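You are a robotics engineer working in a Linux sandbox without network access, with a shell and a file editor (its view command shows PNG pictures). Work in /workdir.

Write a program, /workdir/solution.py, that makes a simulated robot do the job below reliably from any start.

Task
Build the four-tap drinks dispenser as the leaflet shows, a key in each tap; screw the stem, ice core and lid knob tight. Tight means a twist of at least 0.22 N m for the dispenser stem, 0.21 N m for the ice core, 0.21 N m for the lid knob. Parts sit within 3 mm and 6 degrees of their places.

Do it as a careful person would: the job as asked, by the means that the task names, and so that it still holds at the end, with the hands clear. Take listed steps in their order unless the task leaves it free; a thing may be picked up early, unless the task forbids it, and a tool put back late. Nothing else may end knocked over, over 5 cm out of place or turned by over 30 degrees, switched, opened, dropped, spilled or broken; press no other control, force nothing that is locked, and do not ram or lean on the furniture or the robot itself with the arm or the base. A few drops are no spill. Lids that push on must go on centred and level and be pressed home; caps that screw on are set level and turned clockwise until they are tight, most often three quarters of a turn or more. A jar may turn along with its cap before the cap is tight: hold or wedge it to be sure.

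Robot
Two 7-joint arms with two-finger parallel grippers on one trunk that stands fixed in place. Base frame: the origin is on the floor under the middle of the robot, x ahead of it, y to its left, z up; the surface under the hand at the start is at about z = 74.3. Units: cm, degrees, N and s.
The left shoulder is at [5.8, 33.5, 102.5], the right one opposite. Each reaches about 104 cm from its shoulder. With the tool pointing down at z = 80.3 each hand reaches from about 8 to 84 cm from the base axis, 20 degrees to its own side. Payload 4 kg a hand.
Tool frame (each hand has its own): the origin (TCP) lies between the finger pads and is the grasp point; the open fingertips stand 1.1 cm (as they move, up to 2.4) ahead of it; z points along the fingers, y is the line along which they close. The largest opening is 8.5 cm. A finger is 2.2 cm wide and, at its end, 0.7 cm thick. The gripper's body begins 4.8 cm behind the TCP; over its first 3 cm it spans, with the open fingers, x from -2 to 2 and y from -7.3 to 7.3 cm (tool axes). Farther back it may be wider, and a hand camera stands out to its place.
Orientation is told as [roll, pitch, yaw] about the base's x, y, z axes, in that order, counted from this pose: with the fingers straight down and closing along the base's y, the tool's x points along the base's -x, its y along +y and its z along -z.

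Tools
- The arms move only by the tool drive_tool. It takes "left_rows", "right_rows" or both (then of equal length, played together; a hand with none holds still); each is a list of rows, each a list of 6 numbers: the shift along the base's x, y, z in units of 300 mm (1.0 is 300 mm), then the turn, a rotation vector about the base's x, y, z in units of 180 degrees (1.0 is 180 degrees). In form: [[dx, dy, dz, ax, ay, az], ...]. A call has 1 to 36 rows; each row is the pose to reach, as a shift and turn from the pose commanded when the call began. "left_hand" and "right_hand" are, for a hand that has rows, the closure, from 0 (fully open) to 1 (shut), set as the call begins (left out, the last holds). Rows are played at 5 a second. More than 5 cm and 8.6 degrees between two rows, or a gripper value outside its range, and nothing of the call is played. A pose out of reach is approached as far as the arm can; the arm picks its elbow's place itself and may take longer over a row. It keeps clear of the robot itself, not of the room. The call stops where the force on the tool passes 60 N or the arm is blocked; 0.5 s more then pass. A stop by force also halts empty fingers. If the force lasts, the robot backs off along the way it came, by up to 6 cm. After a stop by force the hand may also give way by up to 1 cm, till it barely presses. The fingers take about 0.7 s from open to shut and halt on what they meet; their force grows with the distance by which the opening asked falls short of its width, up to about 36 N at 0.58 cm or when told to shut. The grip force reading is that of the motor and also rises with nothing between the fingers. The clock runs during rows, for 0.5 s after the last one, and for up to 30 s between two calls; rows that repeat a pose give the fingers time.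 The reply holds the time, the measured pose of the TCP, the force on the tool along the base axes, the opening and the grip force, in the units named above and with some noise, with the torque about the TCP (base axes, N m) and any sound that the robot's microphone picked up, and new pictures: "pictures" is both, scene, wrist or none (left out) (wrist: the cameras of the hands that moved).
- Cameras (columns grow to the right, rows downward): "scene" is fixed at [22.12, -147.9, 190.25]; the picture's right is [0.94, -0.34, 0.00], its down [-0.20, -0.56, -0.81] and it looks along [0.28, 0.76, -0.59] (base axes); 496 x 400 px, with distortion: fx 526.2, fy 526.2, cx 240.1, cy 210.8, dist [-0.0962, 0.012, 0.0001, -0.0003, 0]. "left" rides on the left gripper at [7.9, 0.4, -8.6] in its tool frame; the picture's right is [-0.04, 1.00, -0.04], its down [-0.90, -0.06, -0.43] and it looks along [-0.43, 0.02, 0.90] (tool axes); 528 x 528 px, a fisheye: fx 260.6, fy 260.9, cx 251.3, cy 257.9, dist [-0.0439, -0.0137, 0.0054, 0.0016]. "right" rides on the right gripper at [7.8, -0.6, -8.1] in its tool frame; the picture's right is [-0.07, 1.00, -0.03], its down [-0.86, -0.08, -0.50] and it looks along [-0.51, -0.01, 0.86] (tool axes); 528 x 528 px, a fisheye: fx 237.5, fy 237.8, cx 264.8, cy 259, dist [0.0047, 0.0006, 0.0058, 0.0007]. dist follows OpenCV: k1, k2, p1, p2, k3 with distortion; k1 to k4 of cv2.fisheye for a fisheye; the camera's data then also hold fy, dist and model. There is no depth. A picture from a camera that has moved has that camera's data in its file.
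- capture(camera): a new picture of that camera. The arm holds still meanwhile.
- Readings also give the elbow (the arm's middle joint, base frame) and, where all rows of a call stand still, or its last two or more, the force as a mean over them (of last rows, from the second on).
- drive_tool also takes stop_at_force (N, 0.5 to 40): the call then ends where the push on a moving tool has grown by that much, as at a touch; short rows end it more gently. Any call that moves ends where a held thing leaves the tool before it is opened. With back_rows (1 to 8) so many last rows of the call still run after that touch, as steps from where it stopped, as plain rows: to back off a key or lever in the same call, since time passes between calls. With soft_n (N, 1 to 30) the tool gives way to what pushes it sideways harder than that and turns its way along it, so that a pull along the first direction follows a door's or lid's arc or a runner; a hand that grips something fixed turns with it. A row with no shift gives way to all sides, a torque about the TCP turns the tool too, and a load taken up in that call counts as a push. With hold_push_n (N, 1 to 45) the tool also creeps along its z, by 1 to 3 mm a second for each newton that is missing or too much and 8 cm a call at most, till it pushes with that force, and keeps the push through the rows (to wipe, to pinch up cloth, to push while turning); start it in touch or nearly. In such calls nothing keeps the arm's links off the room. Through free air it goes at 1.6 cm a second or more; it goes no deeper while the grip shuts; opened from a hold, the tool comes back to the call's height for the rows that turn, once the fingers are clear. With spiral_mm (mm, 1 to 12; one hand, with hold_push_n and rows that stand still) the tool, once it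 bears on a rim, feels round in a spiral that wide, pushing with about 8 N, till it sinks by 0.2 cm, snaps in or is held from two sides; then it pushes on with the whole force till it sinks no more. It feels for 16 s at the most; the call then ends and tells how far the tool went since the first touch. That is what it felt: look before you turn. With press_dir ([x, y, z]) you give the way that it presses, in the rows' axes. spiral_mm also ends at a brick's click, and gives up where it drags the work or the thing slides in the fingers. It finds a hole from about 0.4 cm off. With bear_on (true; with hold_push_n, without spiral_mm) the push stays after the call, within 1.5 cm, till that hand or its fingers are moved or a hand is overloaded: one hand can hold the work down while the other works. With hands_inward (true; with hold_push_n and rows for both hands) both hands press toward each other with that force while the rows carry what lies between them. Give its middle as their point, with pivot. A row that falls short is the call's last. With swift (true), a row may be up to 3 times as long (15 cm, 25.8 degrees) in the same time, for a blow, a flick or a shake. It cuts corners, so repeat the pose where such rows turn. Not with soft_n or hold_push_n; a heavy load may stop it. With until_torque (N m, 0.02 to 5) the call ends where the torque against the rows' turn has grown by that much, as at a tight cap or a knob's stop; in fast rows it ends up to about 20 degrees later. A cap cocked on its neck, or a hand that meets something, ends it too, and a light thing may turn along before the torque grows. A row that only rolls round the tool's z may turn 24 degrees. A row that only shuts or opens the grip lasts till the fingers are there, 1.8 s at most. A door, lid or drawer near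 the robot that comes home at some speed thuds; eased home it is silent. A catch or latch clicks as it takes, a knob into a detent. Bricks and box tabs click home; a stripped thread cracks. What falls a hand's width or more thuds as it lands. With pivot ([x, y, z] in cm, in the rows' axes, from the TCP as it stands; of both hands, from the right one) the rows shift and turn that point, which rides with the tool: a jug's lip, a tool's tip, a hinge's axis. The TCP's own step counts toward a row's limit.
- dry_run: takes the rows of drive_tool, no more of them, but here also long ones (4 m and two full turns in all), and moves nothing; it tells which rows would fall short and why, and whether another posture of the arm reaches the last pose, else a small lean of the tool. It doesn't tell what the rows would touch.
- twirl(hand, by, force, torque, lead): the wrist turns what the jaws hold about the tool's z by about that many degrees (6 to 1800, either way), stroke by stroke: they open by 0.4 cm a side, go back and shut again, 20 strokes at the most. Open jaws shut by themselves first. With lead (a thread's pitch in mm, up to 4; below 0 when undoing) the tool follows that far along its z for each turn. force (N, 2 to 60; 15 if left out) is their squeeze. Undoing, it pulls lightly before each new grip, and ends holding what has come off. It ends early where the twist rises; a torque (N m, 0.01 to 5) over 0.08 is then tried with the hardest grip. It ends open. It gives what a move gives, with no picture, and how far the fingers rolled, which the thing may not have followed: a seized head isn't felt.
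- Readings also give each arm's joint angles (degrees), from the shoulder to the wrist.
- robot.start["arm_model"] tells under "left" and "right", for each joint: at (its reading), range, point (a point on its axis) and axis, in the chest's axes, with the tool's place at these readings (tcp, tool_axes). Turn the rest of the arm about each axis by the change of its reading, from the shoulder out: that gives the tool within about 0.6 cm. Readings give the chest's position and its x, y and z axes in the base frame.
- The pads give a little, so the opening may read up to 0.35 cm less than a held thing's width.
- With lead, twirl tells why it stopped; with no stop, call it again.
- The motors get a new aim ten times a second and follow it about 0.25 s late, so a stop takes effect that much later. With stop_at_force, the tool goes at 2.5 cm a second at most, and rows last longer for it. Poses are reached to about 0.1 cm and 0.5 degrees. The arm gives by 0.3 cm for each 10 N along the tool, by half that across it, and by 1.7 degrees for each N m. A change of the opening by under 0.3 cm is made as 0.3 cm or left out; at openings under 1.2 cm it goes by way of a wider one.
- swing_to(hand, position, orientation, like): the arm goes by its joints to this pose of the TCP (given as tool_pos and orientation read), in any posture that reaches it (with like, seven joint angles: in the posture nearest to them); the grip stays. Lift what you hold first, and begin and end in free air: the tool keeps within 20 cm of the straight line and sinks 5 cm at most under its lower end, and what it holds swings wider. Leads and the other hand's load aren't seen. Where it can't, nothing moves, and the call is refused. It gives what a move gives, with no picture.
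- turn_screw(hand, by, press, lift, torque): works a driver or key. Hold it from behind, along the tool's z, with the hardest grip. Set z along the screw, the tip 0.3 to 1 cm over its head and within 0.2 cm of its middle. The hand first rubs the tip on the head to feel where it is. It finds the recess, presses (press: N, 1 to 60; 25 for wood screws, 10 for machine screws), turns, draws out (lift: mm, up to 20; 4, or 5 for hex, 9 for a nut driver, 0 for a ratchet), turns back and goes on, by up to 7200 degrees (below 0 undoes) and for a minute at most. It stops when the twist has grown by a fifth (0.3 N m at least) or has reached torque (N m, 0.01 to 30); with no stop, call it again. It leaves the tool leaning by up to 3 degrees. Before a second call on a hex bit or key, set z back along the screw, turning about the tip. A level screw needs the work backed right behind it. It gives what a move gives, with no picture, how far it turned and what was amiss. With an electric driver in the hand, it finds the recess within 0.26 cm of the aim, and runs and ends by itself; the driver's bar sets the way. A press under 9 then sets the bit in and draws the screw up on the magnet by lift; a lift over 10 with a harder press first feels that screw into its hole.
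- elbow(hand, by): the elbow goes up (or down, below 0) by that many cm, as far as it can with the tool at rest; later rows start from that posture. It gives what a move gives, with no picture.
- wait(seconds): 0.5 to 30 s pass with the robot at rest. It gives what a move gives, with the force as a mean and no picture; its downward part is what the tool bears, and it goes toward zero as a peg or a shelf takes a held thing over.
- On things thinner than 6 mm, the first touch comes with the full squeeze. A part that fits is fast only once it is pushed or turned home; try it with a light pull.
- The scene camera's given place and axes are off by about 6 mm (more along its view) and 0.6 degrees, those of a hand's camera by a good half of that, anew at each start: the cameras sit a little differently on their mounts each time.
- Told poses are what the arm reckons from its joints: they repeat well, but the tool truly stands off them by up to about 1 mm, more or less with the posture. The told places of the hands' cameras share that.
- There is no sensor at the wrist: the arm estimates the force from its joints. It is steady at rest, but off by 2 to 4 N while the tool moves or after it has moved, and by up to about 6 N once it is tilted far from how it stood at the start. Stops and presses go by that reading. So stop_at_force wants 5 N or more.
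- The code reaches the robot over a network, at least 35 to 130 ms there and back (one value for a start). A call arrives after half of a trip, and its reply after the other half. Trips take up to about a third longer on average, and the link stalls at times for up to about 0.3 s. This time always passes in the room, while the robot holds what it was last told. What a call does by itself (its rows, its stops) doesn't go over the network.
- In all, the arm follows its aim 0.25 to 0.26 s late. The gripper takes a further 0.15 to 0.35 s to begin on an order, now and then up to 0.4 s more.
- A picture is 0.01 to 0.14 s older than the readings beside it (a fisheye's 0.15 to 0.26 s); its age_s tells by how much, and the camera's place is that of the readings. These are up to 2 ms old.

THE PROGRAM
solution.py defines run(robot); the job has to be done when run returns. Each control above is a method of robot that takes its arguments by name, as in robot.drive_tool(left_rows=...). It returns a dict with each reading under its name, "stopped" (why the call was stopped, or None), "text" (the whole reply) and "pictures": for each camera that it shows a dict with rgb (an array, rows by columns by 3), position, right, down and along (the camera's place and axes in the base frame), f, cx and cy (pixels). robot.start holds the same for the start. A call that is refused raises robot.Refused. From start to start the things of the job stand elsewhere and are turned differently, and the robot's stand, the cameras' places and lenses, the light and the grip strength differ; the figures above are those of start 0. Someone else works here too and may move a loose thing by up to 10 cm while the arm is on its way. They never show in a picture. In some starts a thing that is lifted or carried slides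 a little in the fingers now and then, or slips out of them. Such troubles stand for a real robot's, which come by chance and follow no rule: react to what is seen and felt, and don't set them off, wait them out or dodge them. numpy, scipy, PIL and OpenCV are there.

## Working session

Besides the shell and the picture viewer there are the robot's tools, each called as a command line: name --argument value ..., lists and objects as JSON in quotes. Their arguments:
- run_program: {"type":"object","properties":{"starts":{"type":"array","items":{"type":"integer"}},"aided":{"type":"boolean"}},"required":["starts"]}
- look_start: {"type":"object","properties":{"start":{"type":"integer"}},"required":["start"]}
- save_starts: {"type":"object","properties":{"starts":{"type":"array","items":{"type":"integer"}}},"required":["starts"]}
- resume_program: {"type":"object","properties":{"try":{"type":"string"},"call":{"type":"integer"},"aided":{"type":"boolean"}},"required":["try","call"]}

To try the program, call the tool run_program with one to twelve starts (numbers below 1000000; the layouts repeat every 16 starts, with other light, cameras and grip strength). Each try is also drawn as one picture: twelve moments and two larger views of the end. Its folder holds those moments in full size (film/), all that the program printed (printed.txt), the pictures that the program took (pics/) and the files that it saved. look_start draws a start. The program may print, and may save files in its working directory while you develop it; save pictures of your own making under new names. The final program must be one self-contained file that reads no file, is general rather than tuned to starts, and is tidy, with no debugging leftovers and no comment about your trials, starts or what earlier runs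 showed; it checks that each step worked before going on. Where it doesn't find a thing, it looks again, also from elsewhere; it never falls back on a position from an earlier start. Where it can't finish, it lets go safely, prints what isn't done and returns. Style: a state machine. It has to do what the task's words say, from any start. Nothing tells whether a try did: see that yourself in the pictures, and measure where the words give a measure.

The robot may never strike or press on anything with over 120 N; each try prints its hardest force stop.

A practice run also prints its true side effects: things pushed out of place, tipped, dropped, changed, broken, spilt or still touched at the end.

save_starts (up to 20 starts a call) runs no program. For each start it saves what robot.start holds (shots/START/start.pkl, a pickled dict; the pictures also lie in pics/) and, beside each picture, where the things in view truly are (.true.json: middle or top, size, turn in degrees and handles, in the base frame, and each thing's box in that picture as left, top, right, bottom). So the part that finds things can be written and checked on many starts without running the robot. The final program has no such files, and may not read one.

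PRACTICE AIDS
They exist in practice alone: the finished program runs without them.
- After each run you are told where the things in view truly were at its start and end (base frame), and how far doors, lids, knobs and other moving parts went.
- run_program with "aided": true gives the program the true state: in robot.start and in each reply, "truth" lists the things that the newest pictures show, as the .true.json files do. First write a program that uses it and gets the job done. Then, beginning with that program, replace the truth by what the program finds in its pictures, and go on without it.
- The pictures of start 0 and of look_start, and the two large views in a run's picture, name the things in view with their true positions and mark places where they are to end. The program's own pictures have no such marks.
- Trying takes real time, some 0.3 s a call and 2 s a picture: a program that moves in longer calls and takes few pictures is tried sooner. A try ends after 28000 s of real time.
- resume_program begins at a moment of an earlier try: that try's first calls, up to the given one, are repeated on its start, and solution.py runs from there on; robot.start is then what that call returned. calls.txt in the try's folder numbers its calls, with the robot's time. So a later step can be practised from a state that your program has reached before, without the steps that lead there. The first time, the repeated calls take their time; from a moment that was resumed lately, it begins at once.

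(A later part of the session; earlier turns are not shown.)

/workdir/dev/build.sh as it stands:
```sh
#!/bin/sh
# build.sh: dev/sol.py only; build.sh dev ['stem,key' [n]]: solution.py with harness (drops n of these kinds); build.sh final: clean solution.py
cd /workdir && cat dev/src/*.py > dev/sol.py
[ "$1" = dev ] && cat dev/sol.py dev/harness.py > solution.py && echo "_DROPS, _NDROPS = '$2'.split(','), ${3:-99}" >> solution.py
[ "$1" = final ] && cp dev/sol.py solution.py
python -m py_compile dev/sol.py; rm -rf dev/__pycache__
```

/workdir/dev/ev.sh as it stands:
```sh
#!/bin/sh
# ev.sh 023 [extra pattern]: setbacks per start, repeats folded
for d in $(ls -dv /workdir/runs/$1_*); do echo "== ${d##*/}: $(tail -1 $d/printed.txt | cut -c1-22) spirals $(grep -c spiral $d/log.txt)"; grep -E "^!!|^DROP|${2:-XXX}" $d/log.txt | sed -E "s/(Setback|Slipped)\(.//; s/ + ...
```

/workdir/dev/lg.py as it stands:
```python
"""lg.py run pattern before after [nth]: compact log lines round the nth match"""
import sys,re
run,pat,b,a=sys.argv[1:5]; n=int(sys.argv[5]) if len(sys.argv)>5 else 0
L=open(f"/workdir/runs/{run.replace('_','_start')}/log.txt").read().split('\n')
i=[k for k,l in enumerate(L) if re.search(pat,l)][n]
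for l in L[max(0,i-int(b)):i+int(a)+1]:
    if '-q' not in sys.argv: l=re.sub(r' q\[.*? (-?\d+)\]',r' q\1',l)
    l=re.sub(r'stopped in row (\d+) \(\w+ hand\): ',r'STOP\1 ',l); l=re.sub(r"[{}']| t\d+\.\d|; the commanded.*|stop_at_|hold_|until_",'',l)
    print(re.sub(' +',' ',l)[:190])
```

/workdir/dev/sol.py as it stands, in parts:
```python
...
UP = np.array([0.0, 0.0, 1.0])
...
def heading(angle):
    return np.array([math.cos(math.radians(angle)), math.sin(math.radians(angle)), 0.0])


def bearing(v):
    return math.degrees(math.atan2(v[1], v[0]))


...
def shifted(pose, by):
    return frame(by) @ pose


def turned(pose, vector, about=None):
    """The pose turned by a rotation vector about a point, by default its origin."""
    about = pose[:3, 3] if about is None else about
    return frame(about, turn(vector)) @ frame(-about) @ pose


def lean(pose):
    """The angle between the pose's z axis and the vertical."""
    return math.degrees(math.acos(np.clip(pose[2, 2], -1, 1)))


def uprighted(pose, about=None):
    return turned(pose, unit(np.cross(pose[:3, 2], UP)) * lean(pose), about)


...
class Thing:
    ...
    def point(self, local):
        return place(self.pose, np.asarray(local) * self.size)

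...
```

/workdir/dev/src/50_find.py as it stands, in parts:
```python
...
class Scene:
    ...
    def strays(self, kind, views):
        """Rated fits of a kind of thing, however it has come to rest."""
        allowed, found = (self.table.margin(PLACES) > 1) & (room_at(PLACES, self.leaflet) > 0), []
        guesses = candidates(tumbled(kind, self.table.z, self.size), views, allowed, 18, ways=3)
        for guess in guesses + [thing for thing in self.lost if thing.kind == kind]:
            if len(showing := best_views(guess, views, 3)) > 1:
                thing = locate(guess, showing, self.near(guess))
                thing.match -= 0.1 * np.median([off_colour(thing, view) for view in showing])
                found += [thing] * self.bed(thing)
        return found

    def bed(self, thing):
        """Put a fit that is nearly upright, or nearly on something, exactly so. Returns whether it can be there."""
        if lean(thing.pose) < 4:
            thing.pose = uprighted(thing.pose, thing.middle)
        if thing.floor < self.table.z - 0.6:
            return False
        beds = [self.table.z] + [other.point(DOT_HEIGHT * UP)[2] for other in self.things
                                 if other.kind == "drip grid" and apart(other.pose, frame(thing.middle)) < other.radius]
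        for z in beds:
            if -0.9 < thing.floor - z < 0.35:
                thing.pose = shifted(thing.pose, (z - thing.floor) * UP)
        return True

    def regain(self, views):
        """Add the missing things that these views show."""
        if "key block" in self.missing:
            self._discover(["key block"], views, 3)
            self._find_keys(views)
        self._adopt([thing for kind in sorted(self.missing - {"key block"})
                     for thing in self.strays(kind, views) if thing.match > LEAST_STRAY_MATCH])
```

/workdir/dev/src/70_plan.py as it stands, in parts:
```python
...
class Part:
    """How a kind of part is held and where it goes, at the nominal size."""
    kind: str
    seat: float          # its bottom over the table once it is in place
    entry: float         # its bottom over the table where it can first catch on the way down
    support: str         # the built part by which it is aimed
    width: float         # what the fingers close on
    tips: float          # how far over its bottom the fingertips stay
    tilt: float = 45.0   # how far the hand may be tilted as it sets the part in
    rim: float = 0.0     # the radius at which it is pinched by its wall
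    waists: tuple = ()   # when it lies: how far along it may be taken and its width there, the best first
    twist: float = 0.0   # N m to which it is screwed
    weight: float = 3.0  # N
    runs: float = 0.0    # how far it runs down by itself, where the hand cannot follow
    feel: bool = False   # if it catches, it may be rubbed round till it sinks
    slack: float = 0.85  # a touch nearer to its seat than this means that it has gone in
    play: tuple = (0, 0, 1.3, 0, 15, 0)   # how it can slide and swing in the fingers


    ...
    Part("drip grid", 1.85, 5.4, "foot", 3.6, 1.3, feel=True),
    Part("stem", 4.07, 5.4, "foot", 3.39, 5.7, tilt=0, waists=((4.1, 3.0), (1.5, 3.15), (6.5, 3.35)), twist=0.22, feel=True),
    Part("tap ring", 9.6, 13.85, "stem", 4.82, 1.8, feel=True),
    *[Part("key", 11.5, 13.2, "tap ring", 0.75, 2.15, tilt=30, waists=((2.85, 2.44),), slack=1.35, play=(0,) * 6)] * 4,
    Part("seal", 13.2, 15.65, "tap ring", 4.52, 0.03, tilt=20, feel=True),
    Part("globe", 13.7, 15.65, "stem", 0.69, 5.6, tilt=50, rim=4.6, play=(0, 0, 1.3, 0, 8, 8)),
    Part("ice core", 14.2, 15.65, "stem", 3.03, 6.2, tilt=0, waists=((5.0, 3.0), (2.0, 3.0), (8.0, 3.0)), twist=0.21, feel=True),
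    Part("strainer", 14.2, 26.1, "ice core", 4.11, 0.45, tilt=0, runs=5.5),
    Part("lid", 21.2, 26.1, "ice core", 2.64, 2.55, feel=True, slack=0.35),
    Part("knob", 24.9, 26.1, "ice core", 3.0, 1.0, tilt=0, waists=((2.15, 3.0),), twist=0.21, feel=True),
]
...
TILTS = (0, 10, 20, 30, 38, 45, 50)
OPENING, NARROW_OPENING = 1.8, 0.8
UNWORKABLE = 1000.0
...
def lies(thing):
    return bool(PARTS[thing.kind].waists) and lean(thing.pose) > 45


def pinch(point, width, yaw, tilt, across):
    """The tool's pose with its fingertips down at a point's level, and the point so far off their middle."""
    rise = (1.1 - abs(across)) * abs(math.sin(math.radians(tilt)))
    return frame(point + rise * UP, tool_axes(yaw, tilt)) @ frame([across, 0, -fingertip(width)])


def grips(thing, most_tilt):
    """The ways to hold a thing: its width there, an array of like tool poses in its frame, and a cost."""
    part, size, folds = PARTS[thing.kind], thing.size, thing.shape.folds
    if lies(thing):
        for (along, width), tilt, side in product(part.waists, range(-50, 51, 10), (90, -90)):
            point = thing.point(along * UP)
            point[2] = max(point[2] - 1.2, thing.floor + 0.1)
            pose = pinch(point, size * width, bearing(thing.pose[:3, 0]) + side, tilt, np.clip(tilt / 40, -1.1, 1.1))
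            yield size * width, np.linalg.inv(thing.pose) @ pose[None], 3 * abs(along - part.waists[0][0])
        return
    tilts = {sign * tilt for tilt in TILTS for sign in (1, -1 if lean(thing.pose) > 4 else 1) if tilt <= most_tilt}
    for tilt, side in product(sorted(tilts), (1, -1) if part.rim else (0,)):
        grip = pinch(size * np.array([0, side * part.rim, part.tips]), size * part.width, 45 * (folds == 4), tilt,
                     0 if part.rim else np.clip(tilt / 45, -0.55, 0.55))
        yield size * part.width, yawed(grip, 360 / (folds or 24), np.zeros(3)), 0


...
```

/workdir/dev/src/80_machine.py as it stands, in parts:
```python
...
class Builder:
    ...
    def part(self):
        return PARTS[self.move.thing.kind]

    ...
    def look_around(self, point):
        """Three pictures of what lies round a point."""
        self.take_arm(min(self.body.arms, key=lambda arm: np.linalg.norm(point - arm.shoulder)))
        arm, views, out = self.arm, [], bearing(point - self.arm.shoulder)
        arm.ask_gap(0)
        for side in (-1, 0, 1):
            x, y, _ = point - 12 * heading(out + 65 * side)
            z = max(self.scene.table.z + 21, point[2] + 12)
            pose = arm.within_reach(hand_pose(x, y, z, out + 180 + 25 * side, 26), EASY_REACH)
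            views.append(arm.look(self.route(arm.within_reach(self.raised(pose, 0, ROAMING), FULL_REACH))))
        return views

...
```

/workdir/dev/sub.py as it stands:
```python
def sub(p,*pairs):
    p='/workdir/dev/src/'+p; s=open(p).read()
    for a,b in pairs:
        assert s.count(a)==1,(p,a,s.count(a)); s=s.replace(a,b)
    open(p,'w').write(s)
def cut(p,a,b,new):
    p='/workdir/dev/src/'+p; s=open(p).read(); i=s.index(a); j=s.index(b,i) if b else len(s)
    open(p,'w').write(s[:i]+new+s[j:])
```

```bash
cd /workdir/dev; python - <<'EOF'
from sub import *
cut('70_plan.py','        for (along, width), tilt, side in','        return\n    tilts','''        point, width = thing.point(part.waist[0] * UP), part.waist[1] * size
        for (depth, roll), tilt, side in product(SIDE_GRIPS[:1 if folds else None], range(-50, 51, 10), (90, -90)):
            tips = point - min(depth, point[2] - thing.floor - 0.1) * UP
            pose = pinch(tips, width, bearing(thing.pose[:3, 0]) + side, tilt, np.clip(tilt / 40, -1.1, 1.1))
            pose = turned(pose, roll * thing.pose[:3, 2], point)
            yield width, np.linalg.inv(thing.pose) @ pose[None], (depth < 1) * (4 + abs(tilt) / 5)
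''')
sub('70_plan.py',
("    waists: tuple = ()   # when it lies: how far along it may be taken and its width there, the best first","    waist: tuple = ()    # when it lies: how far along it is taken, and its width there"),
("waists=((4.1, 3.0), (1.5, 3.15), (6.5, 3.35))","waist=(4.1, 3.0)"),("waists=((5.0, 3.0), (2.0, 3.0), (8.0, 3.0))","waist=(5.0, 3.0)"),
("waists=((2.15, 3.0),)","waist=(2.15, 3.0)"),("waists=((2.85, 2.44),)","waist=(2.85, 2.44)"),(".waists)",".waist)"),
("OPENING, NARROW","SIDE_GRIPS = [(1.2, 0), (0.4, 0), (0.4, 25), (0.4, -25)]   # how far past a lying part's axis, and how far round it\nOPENING, NARROW"))
cut('50_find.py','                found += [thing] * self.bed(thing)','    def regain(','''                if lean(thing.pose) < 4:
                    thing.pose = uprighted(thing.pose, thing.middle)
                if (rise := thing.floor - self.table.z) > -0.6:
                    thing.pose = shifted(thing.pose, -rise * (rise < 0.35) * UP)
                    found.append(thing)
        return found

''')
sub('80_machine.py',("x, y, _ = point - 12 * heading(out + 65 * side)","x, y, _ = point - (17 if side else 14) * heading(out + 85 * side)"))
EOF
./build.sh dev 'foot,drip pan,drip grid,tap ring,seal,strainer,lid'; time python t_stray.py 025_2:35 025_8:40
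```

```text
025_2:35 stem m0.52 lean 93 rise 2.0 err[-0.1  -0.07 -0.09] tilt 91
025_2:35 stem m0.51 lean 91 rise 2.9 err[-0.08 -0.18  0.76] tilt 91
025_2:35 stem m0.33 lean 88 rise 2.9 err[-3.74  1.93  0.82] tilt 91Traceback (most recent call last):
  File "<stdin>", line 9, in <module>
  File "/workdir/dev/sub.py", line 4, in sub
    assert s.count(a)==1,(p,a,s.count(a)); s=s.replace(a,b)
           ^^^^^^^^^^^^^
AssertionError: ('/workdir/dev/src/70_plan.py', 'OPENING, NARROW', 2)
Traceback (most recent call last):
  File "/workdir/dev/t_stray.py", line 20, in <module>
    m=Planner(S,Body(FakeRobot).arms).advance(kind); print('  ->',m and (m.thing.kind,m.arm.side,m.opening,round(m.cost,1),round(lean(m.goal))))
  File "/workdir/dev/sol.py", line 1580, in advance
    return self.set_aside(thing, onward=True) or self.unblock(thing) or (self.draw_nearer(thing) if kind == "foot" else None)
           ~~~~~~~~~~~~~~^^^^^^^^^^^^^^^^^^^^
  File "/workdir/dev/sol.py", line 1514, in set_aside
    cost += UNWORKABLE * ((np.minimum(room, margin) < model.radius + 1) | (not self.transfer(thing).works))
                                                                               ~~~~~~~~~~~~~^^^^^^^
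  File "/workdir/dev/sol.py", line 1424, in transfer
    for arm, opening, (width, holds, extra) in product(self.arms, (OPENING, NARROW_OPENING), ways):
                                               ~~~~~~~^^^^^^^^^^^^^^^^^^^^^^^^^^^^^^^^^^^^^^^^^^^^
  File "/workdir/dev/sol.py", line 1356, in grips
    point, width = thing.point(part.waist[0] * UP), part.waist[1] * size
                               ^^^^^^^^^^
AttributeError: 'Part' object has no attribute 'waist'. Did you mean: 'waists'?

real	0m18.120s
user	0m18.191s
sys	0m0.284s
```

```bash
cd /workdir/dev; python - <<'EOF'
from sub import *
sub('70_plan.py',
("    waists: tuple = ()   # when it lies: how far along it may be taken and its width there, the best first","    waist: tuple = ()    # when it lies: how far along it is taken, and its width there"),
("waists=((4.1, 3.0), (1.5, 3.15), (6.5, 3.35))","waist=(4.1, 3.0)"),("waists=((5.0, 3.0), (2.0, 3.0), (8.0, 3.0))","waist=(5.0, 3.0)"),
("waists=((2.15, 3.0),)","waist=(2.15, 3.0)"),("waists=((2.85, 2.44),)","waist=(2.85, 2.44)"),(".waists)",".waist)"),
("\nOPENING, NARROW","\nSIDE_GRIPS = [(1.2, 0), (0.4, 0), (0.4, 25), (0.4, -25)]   # how far past a lying part's axis, and how far round it\nOPENING, NARROW"))
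cut('50_find.py','                found += [thing] * self.bed(thing)','    def regain(','''                if lean(thing.pose) < 4:
                    thing.pose = uprighted(thing.pose, thing.middle)
                if (rise := thing.floor - self.table.z) > -0.6:
                    thing.pose = shifted(thing.pose, -rise * (rise < 0.35) * UP)
                    found.append(thing)
        return found

''')
sub('80_machine.py',("x, y, _ = point - 12 * heading(out + 65 * side)","x, y, _ = point - (17 if side else 14) * heading(out + 85 * side)"))
EOF
./build.sh dev 'foot,drip pan,drip grid,tap ring,seal,strainer,lid'; time python t_stray.py 025_2:35 025_8:40 | grep -- '->'
```

```text
  -> ('stem', 'right', 1.8, np.float64(19.6), 0)
  -> ('stem', 'left', 0.8, np.float64(13.3), 90)
real	0m44.411s
user	0m44.517s
sys	0m0.398s
```

run_program --starts '[6,8,1,3]' --aided true

```text
start 6: the program ran to its end; ended at 664 s after 213 calls; force stops 0; side effects: dd pan was dropped, not set down; dd taps was dropped, not set down; dd grid was dropped, not set down; picture: runs/026_start6/film.png
truly, at the start (base frame, cm): dispenser foot middle [66.3, -27.9, 76.8], turned -64.0 degrees; drip pan middle [84.1, -6.8, 74.9], turned -109.0 degrees; drip grid middle [69.3, -48.7, 75.2], turned -86.0 degrees; tap ring middle [71.7, 9.2, 75.9], turned -48.0 degrees; tap key middle [54.0, -34.9, 76.3], turned -80.0 degrees; tap key middle [53.1, -39.0, 76.3], turned -136.0 degrees; tap key middle [52.1, -43.1, 76.3], turned -77.0 degrees; tap key middle [51.2, -47.3, 76.3], turned -49.0 degrees; rubber seal middle [69.6, -15.0, 75.5], turned -106.0 degrees; glass globe middle [90.9, 9.0, 78.1], turned -75.0 degrees; strainer ring middle [56.6, -59.4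, 74.9], turned -81.0 degrees; dispenser lid middle [69.3, -64.1, 75.9], turned -85.0 degrees; dispenser stem middle [65.7, -4.3, 79.8], turned -109.0 degrees; ice core middle [57.8, -49.1, 80.0], turned -106.0 degrees; lid knob middle [59.4, -44.6, 75.6], turned -134.0 degrees; key block middle [52.6, -41.1, 75.0], turned -103.0 degrees
truly, at the end (base frame, cm): drip pan middle [66.3, -27.8, 76.4], turned -117.0 degrees; drip grid middle [66.3, -27.9, 77.0], turned -70.0 degrees; tap ring middle [66.4, -27.8, 85.3], turned -120.0 degrees; tap key middle [72.2, -31.2, 87.2], turned -121.0 degrees; tap key middle [60.5, -24.5, 87.2], turned -120.0 degrees; tap key middle [69.7, -22.0, 87.2], turned -29.0 degrees; tap key middle [63.1, -33.7, 87.2], turned -30.0 degrees; rubber seal middle [60.4, -29.5, 77.3], turned -91.0 degrees; glass globe middle [90.9, 9.0, 78.1], turned -75.0 degrees; strainer ring middle [56.6, -59.4, 74.9], turned -81.0 degrees; dispenser lid middle [69.3, -64.1, 75.9], turned -85.0 degrees; dispenser stem middle [66.4, -27.9, 83.8], turned 84.0 degrees; ice core middle [57.8, -49.1, 80.0], turned -106.0 degrees; lid knob middle [59.4, -44.6, 75.6], turned -134.0 degrees; key block middle [52.4, -41.1, 75.0], turned -104.0 degrees
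Not done: seal, globe, ice core, straine

start 8: the program ran to its end; ended at 1160 s after 398 calls; force stops 0; side effects: dd strainer was dropped, not set down; dd lid was dropped, not set down; dd taps was dropped, not set down; dd grid was dropped, not set down; picture: runs/026_start8/film.png
truly, at the start (base frame, cm): dispenser foot middle [67.3, 0.7, 76.0], turned -98.0 degrees; drip pan middle [89.7, 20.7, 74.0], turned -83.0 degrees; drip grid middle [85.1, -16.3, 74.4], turned -54.0 degrees; tap ring middle [87.5, -34.6, 75.1], turned -16.0 degrees; tap key middle [60.5, -10.9, 75.5], turned -159.0 degrees; tap key middle [61.2, -15.2, 75.5], turned -59.0 degrees; tap key middle [61.9, -19.6, 75.5], turned 23.0 degrees; tap key middle [62.6, -23.9, 75.5], turned -173.0 degrees; rubber seal middle [54.9, 14.7, 74.6], turned 91.0 degrees; glass globe middle [75.0, 43.8, 77.4], turned -77.0 degrees; strainer ring middle [73.6, -38.6, 74.0], turned -77.0 degrees; dispenser lid middle [58.1, 33.9, 75.1], turned -52.0 degrees; dispenser stem middle [59.5, 22.3, 79.2], turned -86.0 degrees; ice core middle [69.2, -23.6, 79.3], turned -96.0 degrees; lid knob middle [67.6, -11.3, 74.8], turned -75.0 degrees; key block middle [61.6, -17.4, 74.1], turned -81.0 degrees
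truly, at the end (base frame, cm): drip pan middle [57.0, 2.0, 75.6], turned -138.0 degrees; drip grid middle [57.1, 2.1, 76.3], turned -38.0 degrees; tap ring middle [57.0, 2.1, 85.0], turned -22.0 degrees; tap key middle [50.5, 4.7, 86.9], turned -104.0 degrees; tap key middle [63.5, -0.5, 86.9], turned 64.0 degrees; tap key middle [54.3, -4.5, 86.9], turned 151.0 degrees; glass globe middle [57.0, 2.0, 91.5], turned -131.0 degrees; strainer ring middle [57.0, 2.1, 88.6], turned -39.0 degrees; dispenser lid middle [57.0, 2.0, 97.0], turned 66.0 degrees; dispenser stem middle [57.0, 2.0, 83.4], turned 123.0 degrees; ice core middle [57.0, 2.0, 93.9], turned 109.0 degrees; lid knob middle [57.0, 2.0, 100.4], turned -101.0 degrees
The dispenser is built.

start 1: the program ran to its end; ended at 1402 s after 487 calls; force stops 0; side effects: none; picture: runs/026_start1/film.png
truly, at the start (base frame, cm): dispenser foot middle [67.6, -15.4, 77.2], turned -114.0 degrees; drip pan middle [80.2, 8.4, 75.1], turned -107.0 degrees; drip grid middle [77.3, -29.6, 75.5], turned -92.0 degrees; tap ring middle [63.2, 21.5, 76.2], turned -39.0 degrees; tap key middle [55.8, -26.4, 76.6], turned -33.0 degrees; tap key middle [56.5, -30.8, 76.6], turned -75.0 degrees; tap key middle [57.3, -35.2, 76.6], turned -147.0 degrees; tap key middle [58.1, -39.6, 76.6], turned 35.0 degrees; rubber seal middle [53.6, -0.9, 75.7], turned -86.0 degrees; glass globe middle [88.5, 25.6, 78.6], turned -67.0 degrees; strainer ring middle [60.9, -54.1, 75.1], turned -74.0 degrees; dispenser lid middle [77.5, -51.6, 76.3], turned -92.0 degrees; dispenser stem middle [64.3, 4.9, 80.3], turned -93.0 degrees; ice core middle [67.2, -41.3, 80.5], turned -65.0 degrees; lid knob middle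 [63.6, -29.5, 75.9], turned -88.0 degrees; key block middle [56.9, -33.0, 75.2], turned -80.0 degrees
truly, at the end (base frame, cm): drip pan middle [61.1, -13.0, 76.7], turned -123.0 degrees; drip grid middle [61.0, -12.9, 77.4], turned -83.0 degrees; tap ring middle [61.0, -12.9, 86.2], turned -48.0 degrees; tap key middle [55.8, -17.7, 88.2], turned -49.0 degrees; tap key middle [66.3, -8.1, 88.2], turned -49.0 degrees; tap key middle [56.2, -7.6, 88.2], turned -143.0 degrees; tap key middle [65.8, -18.1, 88.2], turned 42.0 degrees; rubber seal middle [61.0, -12.9, 88.3], turned -102.0 degrees; glass globe middle [61.0, -12.9, 92.8], turned -100.0 degrees; strainer ring middle [61.1, -12.9, 89.9], turned -37.0 degrees; dispenser lid middle [61.1, -12.9, 98.7], turned -54.0 degrees; dispenser stem middle [61.0, -12.9, 84.6], turned 58.0 degrees; ice core middle [61.0, -12.9, 95.3], turned 80.0 degrees; lid knob middle [70.4, -26.7, 75.9], turned -32.0 degrees
Not done: knob

start 3: the program ran to its end; ended at 864 s after 379 calls; force stops 0; side effects: dd pan was dropped, not set down; dd grid was dropped, not set down; dd foot was dropped, not set down; picture: runs/026_start3/film.png
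truly, at the start (base frame, cm): dispenser foot middle [72.2, -22.4, 76.4], turned -59.0 degrees; drip pan middle [85.5, -1.6, 74.5], turned -67.0 degrees; drip grid middle [76.8, -42.6, 74.9], turned -104.0 degrees; tap ring middle [66.3, 19.2, 75.5], turned -74.0 degrees; tap key middle [56.3, -37.2, 75.9], turned 65.0 degrees; tap key middle [55.7, -41.3, 75.9], turned -26.0 degrees; tap key middle [55.2, -45.5, 75.9], turned 173.0 degrees; tap key middle [54.6, -49.6, 75.9], turned 24.0 degrees; rubber seal middle [60.6, -3.7, 75.0], turned 52.0 degrees; glass globe middle [91.6, 18.7, 77.7], turned -140.0 degrees; strainer ring middle [57.8, -57.5, 74.5], turned -86.0 degrees; dispenser lid middle [74.6, -61.4, 75.6], turned -102.0 degrees; dispenser stem middle [68.9, -4.8, 79.4], turned -139.0 degrees; ice core middle [63.9, -47.6, 79.6], turned -120.0 degrees; lid knob middle [63.2, -40.1, 75.3], turned -104.0 degrees; key block middle [55.4, -43.4, 74.6], turned -98.0 degrees
truly, at the end (base frame, cm): dispenser foot middle [65.0, -24.9, 76.4], turned -50.0 degrees; drip pan middle [65.0, -24.8, 76.0], turned -80.0 degrees; drip grid middle [65.0, -25.0, 76.6], turned -98.0 degrees; tap ring middle [64.9, -24.9, 84.9], turned -83.0 degrees; tap key middle [69.9, 6.6, 74.5], turned 134.0 degrees; tap key middle [65.8, -31.5, 86.7], turned -11.0 degrees; tap key middle [64.1, -18.3, 86.7], turned 160.0 degrees; tap key middle [58.3, -25.8, 86.7], turned 87.0 degrees; rubber seal middle [65.1, -24.9, 86.9], turned -129.0 degrees; glass globe middle [91.5, 18.3, 77.7], turned -139.0 degrees; strainer ring middle [57.8, -57.5, 74.5], turned -86.0 degrees; dispenser lid middle [74.6, -61.4, 75.6], turned -102.0 degrees; dispenser stem middle [65.0, -24.9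, 83.4], turned -168.0 degrees; ice core middle [63.9, -47.6, 79.6], turned -120.0 degrees; lid knob middle [63.2, -40.1, 75.3], turned -104.0 degrees; key block middle [55.4, -43.4, 74.6], turned -98.0 degrees
Not done: globe, ice core, strainer, lid
```

```bash
cd /workdir/dev; ./ev.sh 026 'FOUND|spot' 100 | grep -v "dropped" | sed 's/ from .*//' | awk '/^==/{n=0} n++<26'
```

```text
== 026_start1: Not done: knob spirals 3
DROP foot row 3
 FOUND v[17, 18, 19] foot m0.74 lean 0 rise 0.0 err[-0.08 -0.03 -0.01] tilt 0
DROP drip pan row 8
 FOUND v[29, 30, 31] drip pan m0.82 lean 0 rise 0.0 err[-0.05 -0.04 0.06] tilt 0
!! lift drip pan: it slipped out of the fingers')
 FOUND v[35, 36, 37] drip pan m0.84 lean 0 rise 0.0 err[-0.06 -0.06 0.06] tilt 0
DROP drip grid row 2
 FOUND v[48, 49, 50] drip grid m0.73 lean 0 rise 0.0 err[-0.03 0.05 0.08] tilt 0
DROP tap ring row 8
 FOUND v[66, 67, 68] tap ring m0.61 lean 14 rise 0.5 err[-0.01 -0. 0.1 ] tilt 17
PLAN tap ring right [58.86 -4.4 76.18] -> spot [66. 9.5 74.38] tilt 20 cost 1.1
!! approach seal: it is not where it was')
 FOUND v[102, 103, 104] seal m0.78 lean 0 rise 1.1 err[ 0.05 -0.05 0.07] tilt 0
DROP seal row 5
 FOUND v[108, 109, 110] seal m0.74 lean 0 rise 3.1 err[-0.01 -0.05 0.04] tilt 3
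PLAN seal left [ 54.69 -14.15 77.48] -> spot [66. 3.5 74.38] tilt 50 cost 5.5
!! grasp seal: the fingers did not close on it')
 FOUND v[117, 118, 119] seal m0.85 lean 0 rise 0.0 err[0.03 0.01 0.04] tilt 0
DROP strainer row 5
 FOUND v[139, 140, 141] strainer m0.76 lean 13 rise 0.0 err[-0.07 0.01 0.03] tilt 14
PLAN strainer right [ 59.6 -44.91 75.37] -> spot [ 61.5 -50.5 74.38] tilt 10 cost 0.7
DROP lid row 8
 FOUND v[155, 156, 157] lid m0.76 lean 0 rise 2.9 err[-0.03 -0.11 -0. ] tilt 4
!! screw knob: the fingers did not close on it')
 FOUND v[170, 171, 172] knob m0.34 lean 0 rise 2.7 err[-14.21 -8.76 2.75] tilt 76
== 026_start3: Not done: globe, ice c spirals 1
DROP foot row 7
 FOUND v[17, 18, 19] foot m0.63 lean 0 rise 0.0 err[-0.05 0.02 -0.06] tilt 0
!! approach foot: it is not where it was')
 FOUND v[21, 22, 23] foot m0.63 lean 0 rise 0.0 err[-0.01 -0.05 -0.06] tilt 0
DROP drip pan row 4
 FOUND v[33, 34, 35] drip pan m0.81 lean 0 rise 0.0 err[ 0.03 0.03 -0.05] tilt 0
DROP drip grid row 7
 FOUND v[46, 47, 48] drip grid m0.54 lean 15 rise 0.0 err[ 0.03 -0.05 0.24] tilt 19
PLAN drip grid right [ 68.6 -36.56 75.67] -> spot [ 76.5 -44.5 73.72] tilt 10 cost 0.6
!! aim tap ring: it slipped out of the fingers')
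 FOUND v[70, 71, 72] tap ring m0.81 lean 0 rise 0.0 err[ 0.02 -0.06 -0.03] tilt 0
DROP seal row 5
 FOUND v[105, 106, 107] seal m0.64 lean 0 rise 3.0 err[ 0.05 -0.04 0.01] tilt 177
!! lift seal: it slipped out of the fingers')
 FOUND v[110, 111, 112] seal m0.61 lean 0 rise 2.9 err[ 0.01 0. -0.01] tilt 177
PLAN seal left [ 61.31 -19.5 76.65] -> spot [70.5 -8.5 73.72] tilt 50 cost 4.6
24 !! lower globe: drive_tool was refused: row 1 steps farther than a row can; nothing moved')
== 026_start6: Not done: seal, globe, spirals 0
DROP drip pan row 5
 FOUND v[19, 20, 21] drip pan m0.75 lean 0 rise 0.0 err[-0.14 -0.03 -0.07] tilt 0
DROP drip grid row 4
 FOUND v[32, 33, 34] drip grid m0.64 lean 0 rise 0.0 err[-0.12 -0.01 0.03] tilt 0
DROP tap ring row 8
 FOUND v[50, 51, 52] tap ring m0.66 lean 0 rise 0.0 err[-0.09 -0.12 -0.03] tilt 0
 FOUND v[50, 51, 52] seal m0.57 lean 11 rise 0.7 err[-0.11 -0.09 -0.05] tilt 7
PLAN seal left [ 70.75 -15.8 75.21] -> spot [ 57. -11.5 74.1] tilt 50 cost 5.2
!! aim tap ring: it slipped out of the fingers')
 FOUND v[56, 57, 58] tap ring m0.67 lean 0 rise 0.0 err[-0.17 -0.04 -0.03] tilt 0
 FOUND v[56, 57, 58] seal m0.59 lean 0 rise 0.0 err[-0.12 -0.1 0.04] tilt 0
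DROP seal row 7
 FOUND v[90, 91, 92] seal m0.69 lean 0 rise 2.9 err[-0.12 0. -0.03] tilt 3
!! plan seal: no hand can get at it')
 FOUND v[93, 94, 95] seal m0.69 lean 0 rise 2.9 err[-0.11 -0.01 -0.04] tilt 3
!! plan seal: no hand can get at it')
 FOUND v[96, 97, 98] seal m0.70 lean 0 rise 2.9 err[-0.12 -0.03 -0.01] tilt 3
!! plan seal: no hand can get at it')
 FOUND v[99, 100, 101] seal m0.69 lean 0 rise 2.9 err[-0.14 -0.02 -0.02] tilt 3
!! plan seal: no hand can get at it')
 FOUND v[102, 103, 104] seal m0.69 lean 0 rise 2.9 err[-0.13 -0.02 -0.03] tilt 3
!! plan seal: no hand can get at it')
 FOUND v[105, 106, 107] seal m0.70 lean 0 rise 2.9 err[-0.12 -0.02 -0.01] tilt 3
!! plan seal: no hand can get at it')
 FOUND v[108, 109, 110] seal m0.71 lean 9 rise 2.3 err[-0.09 0. -0.33] tilt 3
== 026_start8: The dispenser is built spirals 1
DROP foot row 2
 FOUND v[17, 18, 19] foot m0.68 lean 0 rise 0.0 err[-0.07 -0.12 -0.03] tilt 0
DROP drip pan row 6
 FOUND v[29, 30, 31] drip pan m0.78 lean 0 rise 0.0 err[-0. -0. -0.04] tilt 0
DROP drip grid row 2
 FOUND v[40, 41, 42] drip grid m0.71 lean 0 rise 0.0 err[-0.09 -0. -0.03] tilt 0
DROP tap ring row 5
 FOUND v[58, 59, 60] tap ring m0.70 lean 0 rise 0.0 err[-0.06 0.06 -0.06] tilt 0
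!! lower key: it caught on the way down')
DROP seal row 6
 FOUND v[95, 96, 97] seal m0.66 lean 0 rise 3.0 err[-0.12 -0.03 -0.03] tilt 177
PLAN seal left [58.38 8.67 76.21] -> spot [66. 17. 73.19] tilt 50 cost 2.0
!! aim seal: it slipped out of the fingers')
 FOUND v[102, 103, 104] seal m0.65 lean 19 rise 0.0 err[-0.16 0. -0.12] tilt 21
PLAN seal left [57.26 13.6 73.94] -> spot [66. 17. 73.19] tilt 30 cost 1.6
!! grasp seal: the fingers did not close on it')
 FOUND v[106, 107, 108] seal m0.70 lean 30 rise 0.0 err[-0.07 -0.03 0.05] tilt 27
PLAN seal left [56.7 12.54 74.32] -> spot [66. 17. 73.19] tilt 10 cost 3.9
!! aim strainer: it slipped out of the fingers')
 FOUND v[133, 134, 135] strainer m0.70 lean 0 rise 1.8 err[0.03 0.01 0.01] tilt 0
DROP lid row 8
 FOUND v[144, 145, 146] lid m0.53 lean 0 rise 0.0 err[-0.01 -0.06 -0.01] tilt 0
```

```bash
cd /workdir/dev; python lg.py 026_3 'DROP seal' 0 62 | grep -vE "^ c[0-9]+ . [0-9]+ \[.*[0-9] $|PRINT|RECOVER" | cut -c1-170; python lg.py 026_3 'lower globe' 7 0 -q
```

```text
DROP seal row 5 from [ 59.06 -26.63 90.51]
!! aim seal: Slipped(dropped)
 FOUND v[105, 106, 107] seal m0.64 lean 0 rise 3.0 err[ 0.05 -0.04 0.01] tilt 177
 FIND -> PLAN cpu 3
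PLAN seal right [ 61.75 -19.14 76.67] -> seat [ 64.98 -25.04 86.55] tilt 20 cost 9.5
 fit v[108] seal m0.75 d[-0.04 0.04 -0. ] err[ 0.01 -0. 0.01] tilt 177
 c221 r 5 force: 12 [61.55 -18.79 79.11] [0.1 20.2 120.1] F[-0.7 0.1 1.2] T[0.09 0.03 0.12] g5.24/0.1 q-97 
 c223 r 4 [61.59 -18.79 82.07] [-0.2 19.9 120.4] F[0.1 -1.4 0.0] T[0.26 0.11 0.0] g1.56/1.5 q-95 STOP3 the held thing left the tool
!! lift seal: Slipped(it slipped out of the fingers)
 FOUND v[110, 111, 112] seal m0.61 lean 0 rise 2.9 err[ 0.01 0. -0.01] tilt 177
 FIND -> PLAN cpu 4
PLAN seal left [ 61.31 -19.5 76.65] -> spot [70.5 -8.5 73.72] tilt 50 cost 4.6
 fit v[113] seal m0.69 d[-0.04 -0.04 -0. ] err[-0.03 -0.04 -0.01] tilt 177
 c232 l 6 force: 12 [60.88 -18.27 78.91] [0.2 50.0 105.1] F[-0.7 -0.6 0.8] T[-0.01 -0.01 0.22] g6.27/0.1 q-5 
 hold v115 seal m0.71 err[-0.11 0.01 -0.14] tilt 176
 hold v116 seal m0.76 err[-0.05 0. -0.07] tilt 176
 c237 l 13 force: 6 [70.17 -7.29 76.11] [0.0 50.0 105.1] F[-0.7 0.1 2.3] T[0.2 0.14 0.17] g4.32/39.8 q29 STOP13 the force on the tool changed by as much as was asked
 fit v[117] seal m0.82 d[-0. -0.1 -0. ] 
PLAN seal right [70.5 -8.6 73.72] -> seat [ 64.98 -25.04 86.55] tilt 10 cost 0.1
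 fit v[118] seal m0.80 d[ 0.03 -0.01 -0. ] 
 c243 r 3 force: 12 [70.41 -8.64 76.07] [-0.3 10.1 -150.0] F[0.5 -0.6 1.2] T[0.4 0.23 0.22] g6.24/0.0 q-11 
 hold v120 seal m0.69 err[ 0.01 -0.03 -0. ] tilt 180
 hold v121 seal m0.63 err[-0.02 0. -0.09] tilt 180
 fit v[121] tap ring m0.49 d[0.11 0.09 0. ] err[ 0.09 -0.05 -0.1 ] tilt 0
 c248 r 20 force: 6 [64.94 -25.06 91.25] [-0.4 9.7 -163.4] F[0.4 -0.2 0.9] T[0.05 0.15 0.07] g4.44/39.6 q-12 STOP9 the force on the tool changed by as much as was asked
 c249 r 3 push_n: 8 spiral_mm: 3 press_dir: [0 0 -1] [64.71 -24.96 88.9] [-0.1 9.3 -163.3] F[-0.4 -1.4 2.2] T[0.49 -0.06 0.03] g4.44/39.9 q-13 STOP3 it sank and bears aga
 fit v[122] seal m0.56 d[ 0.03 0.09 -0. ] err[ 0.01 0.04 -0.1 ] tilt 180Traceback (most recent call last):
  File "/workdir/dev/lg.py", line 3, in <module>
    run,pat,b,a=sys.argv[1:5]; n=int(sys.argv[5]) if len(sys.argv)>5 else 0
                                 ~~~^^^^^^^^^^^^^
ValueError: invalid literal for int() with base 10: '-q'
```

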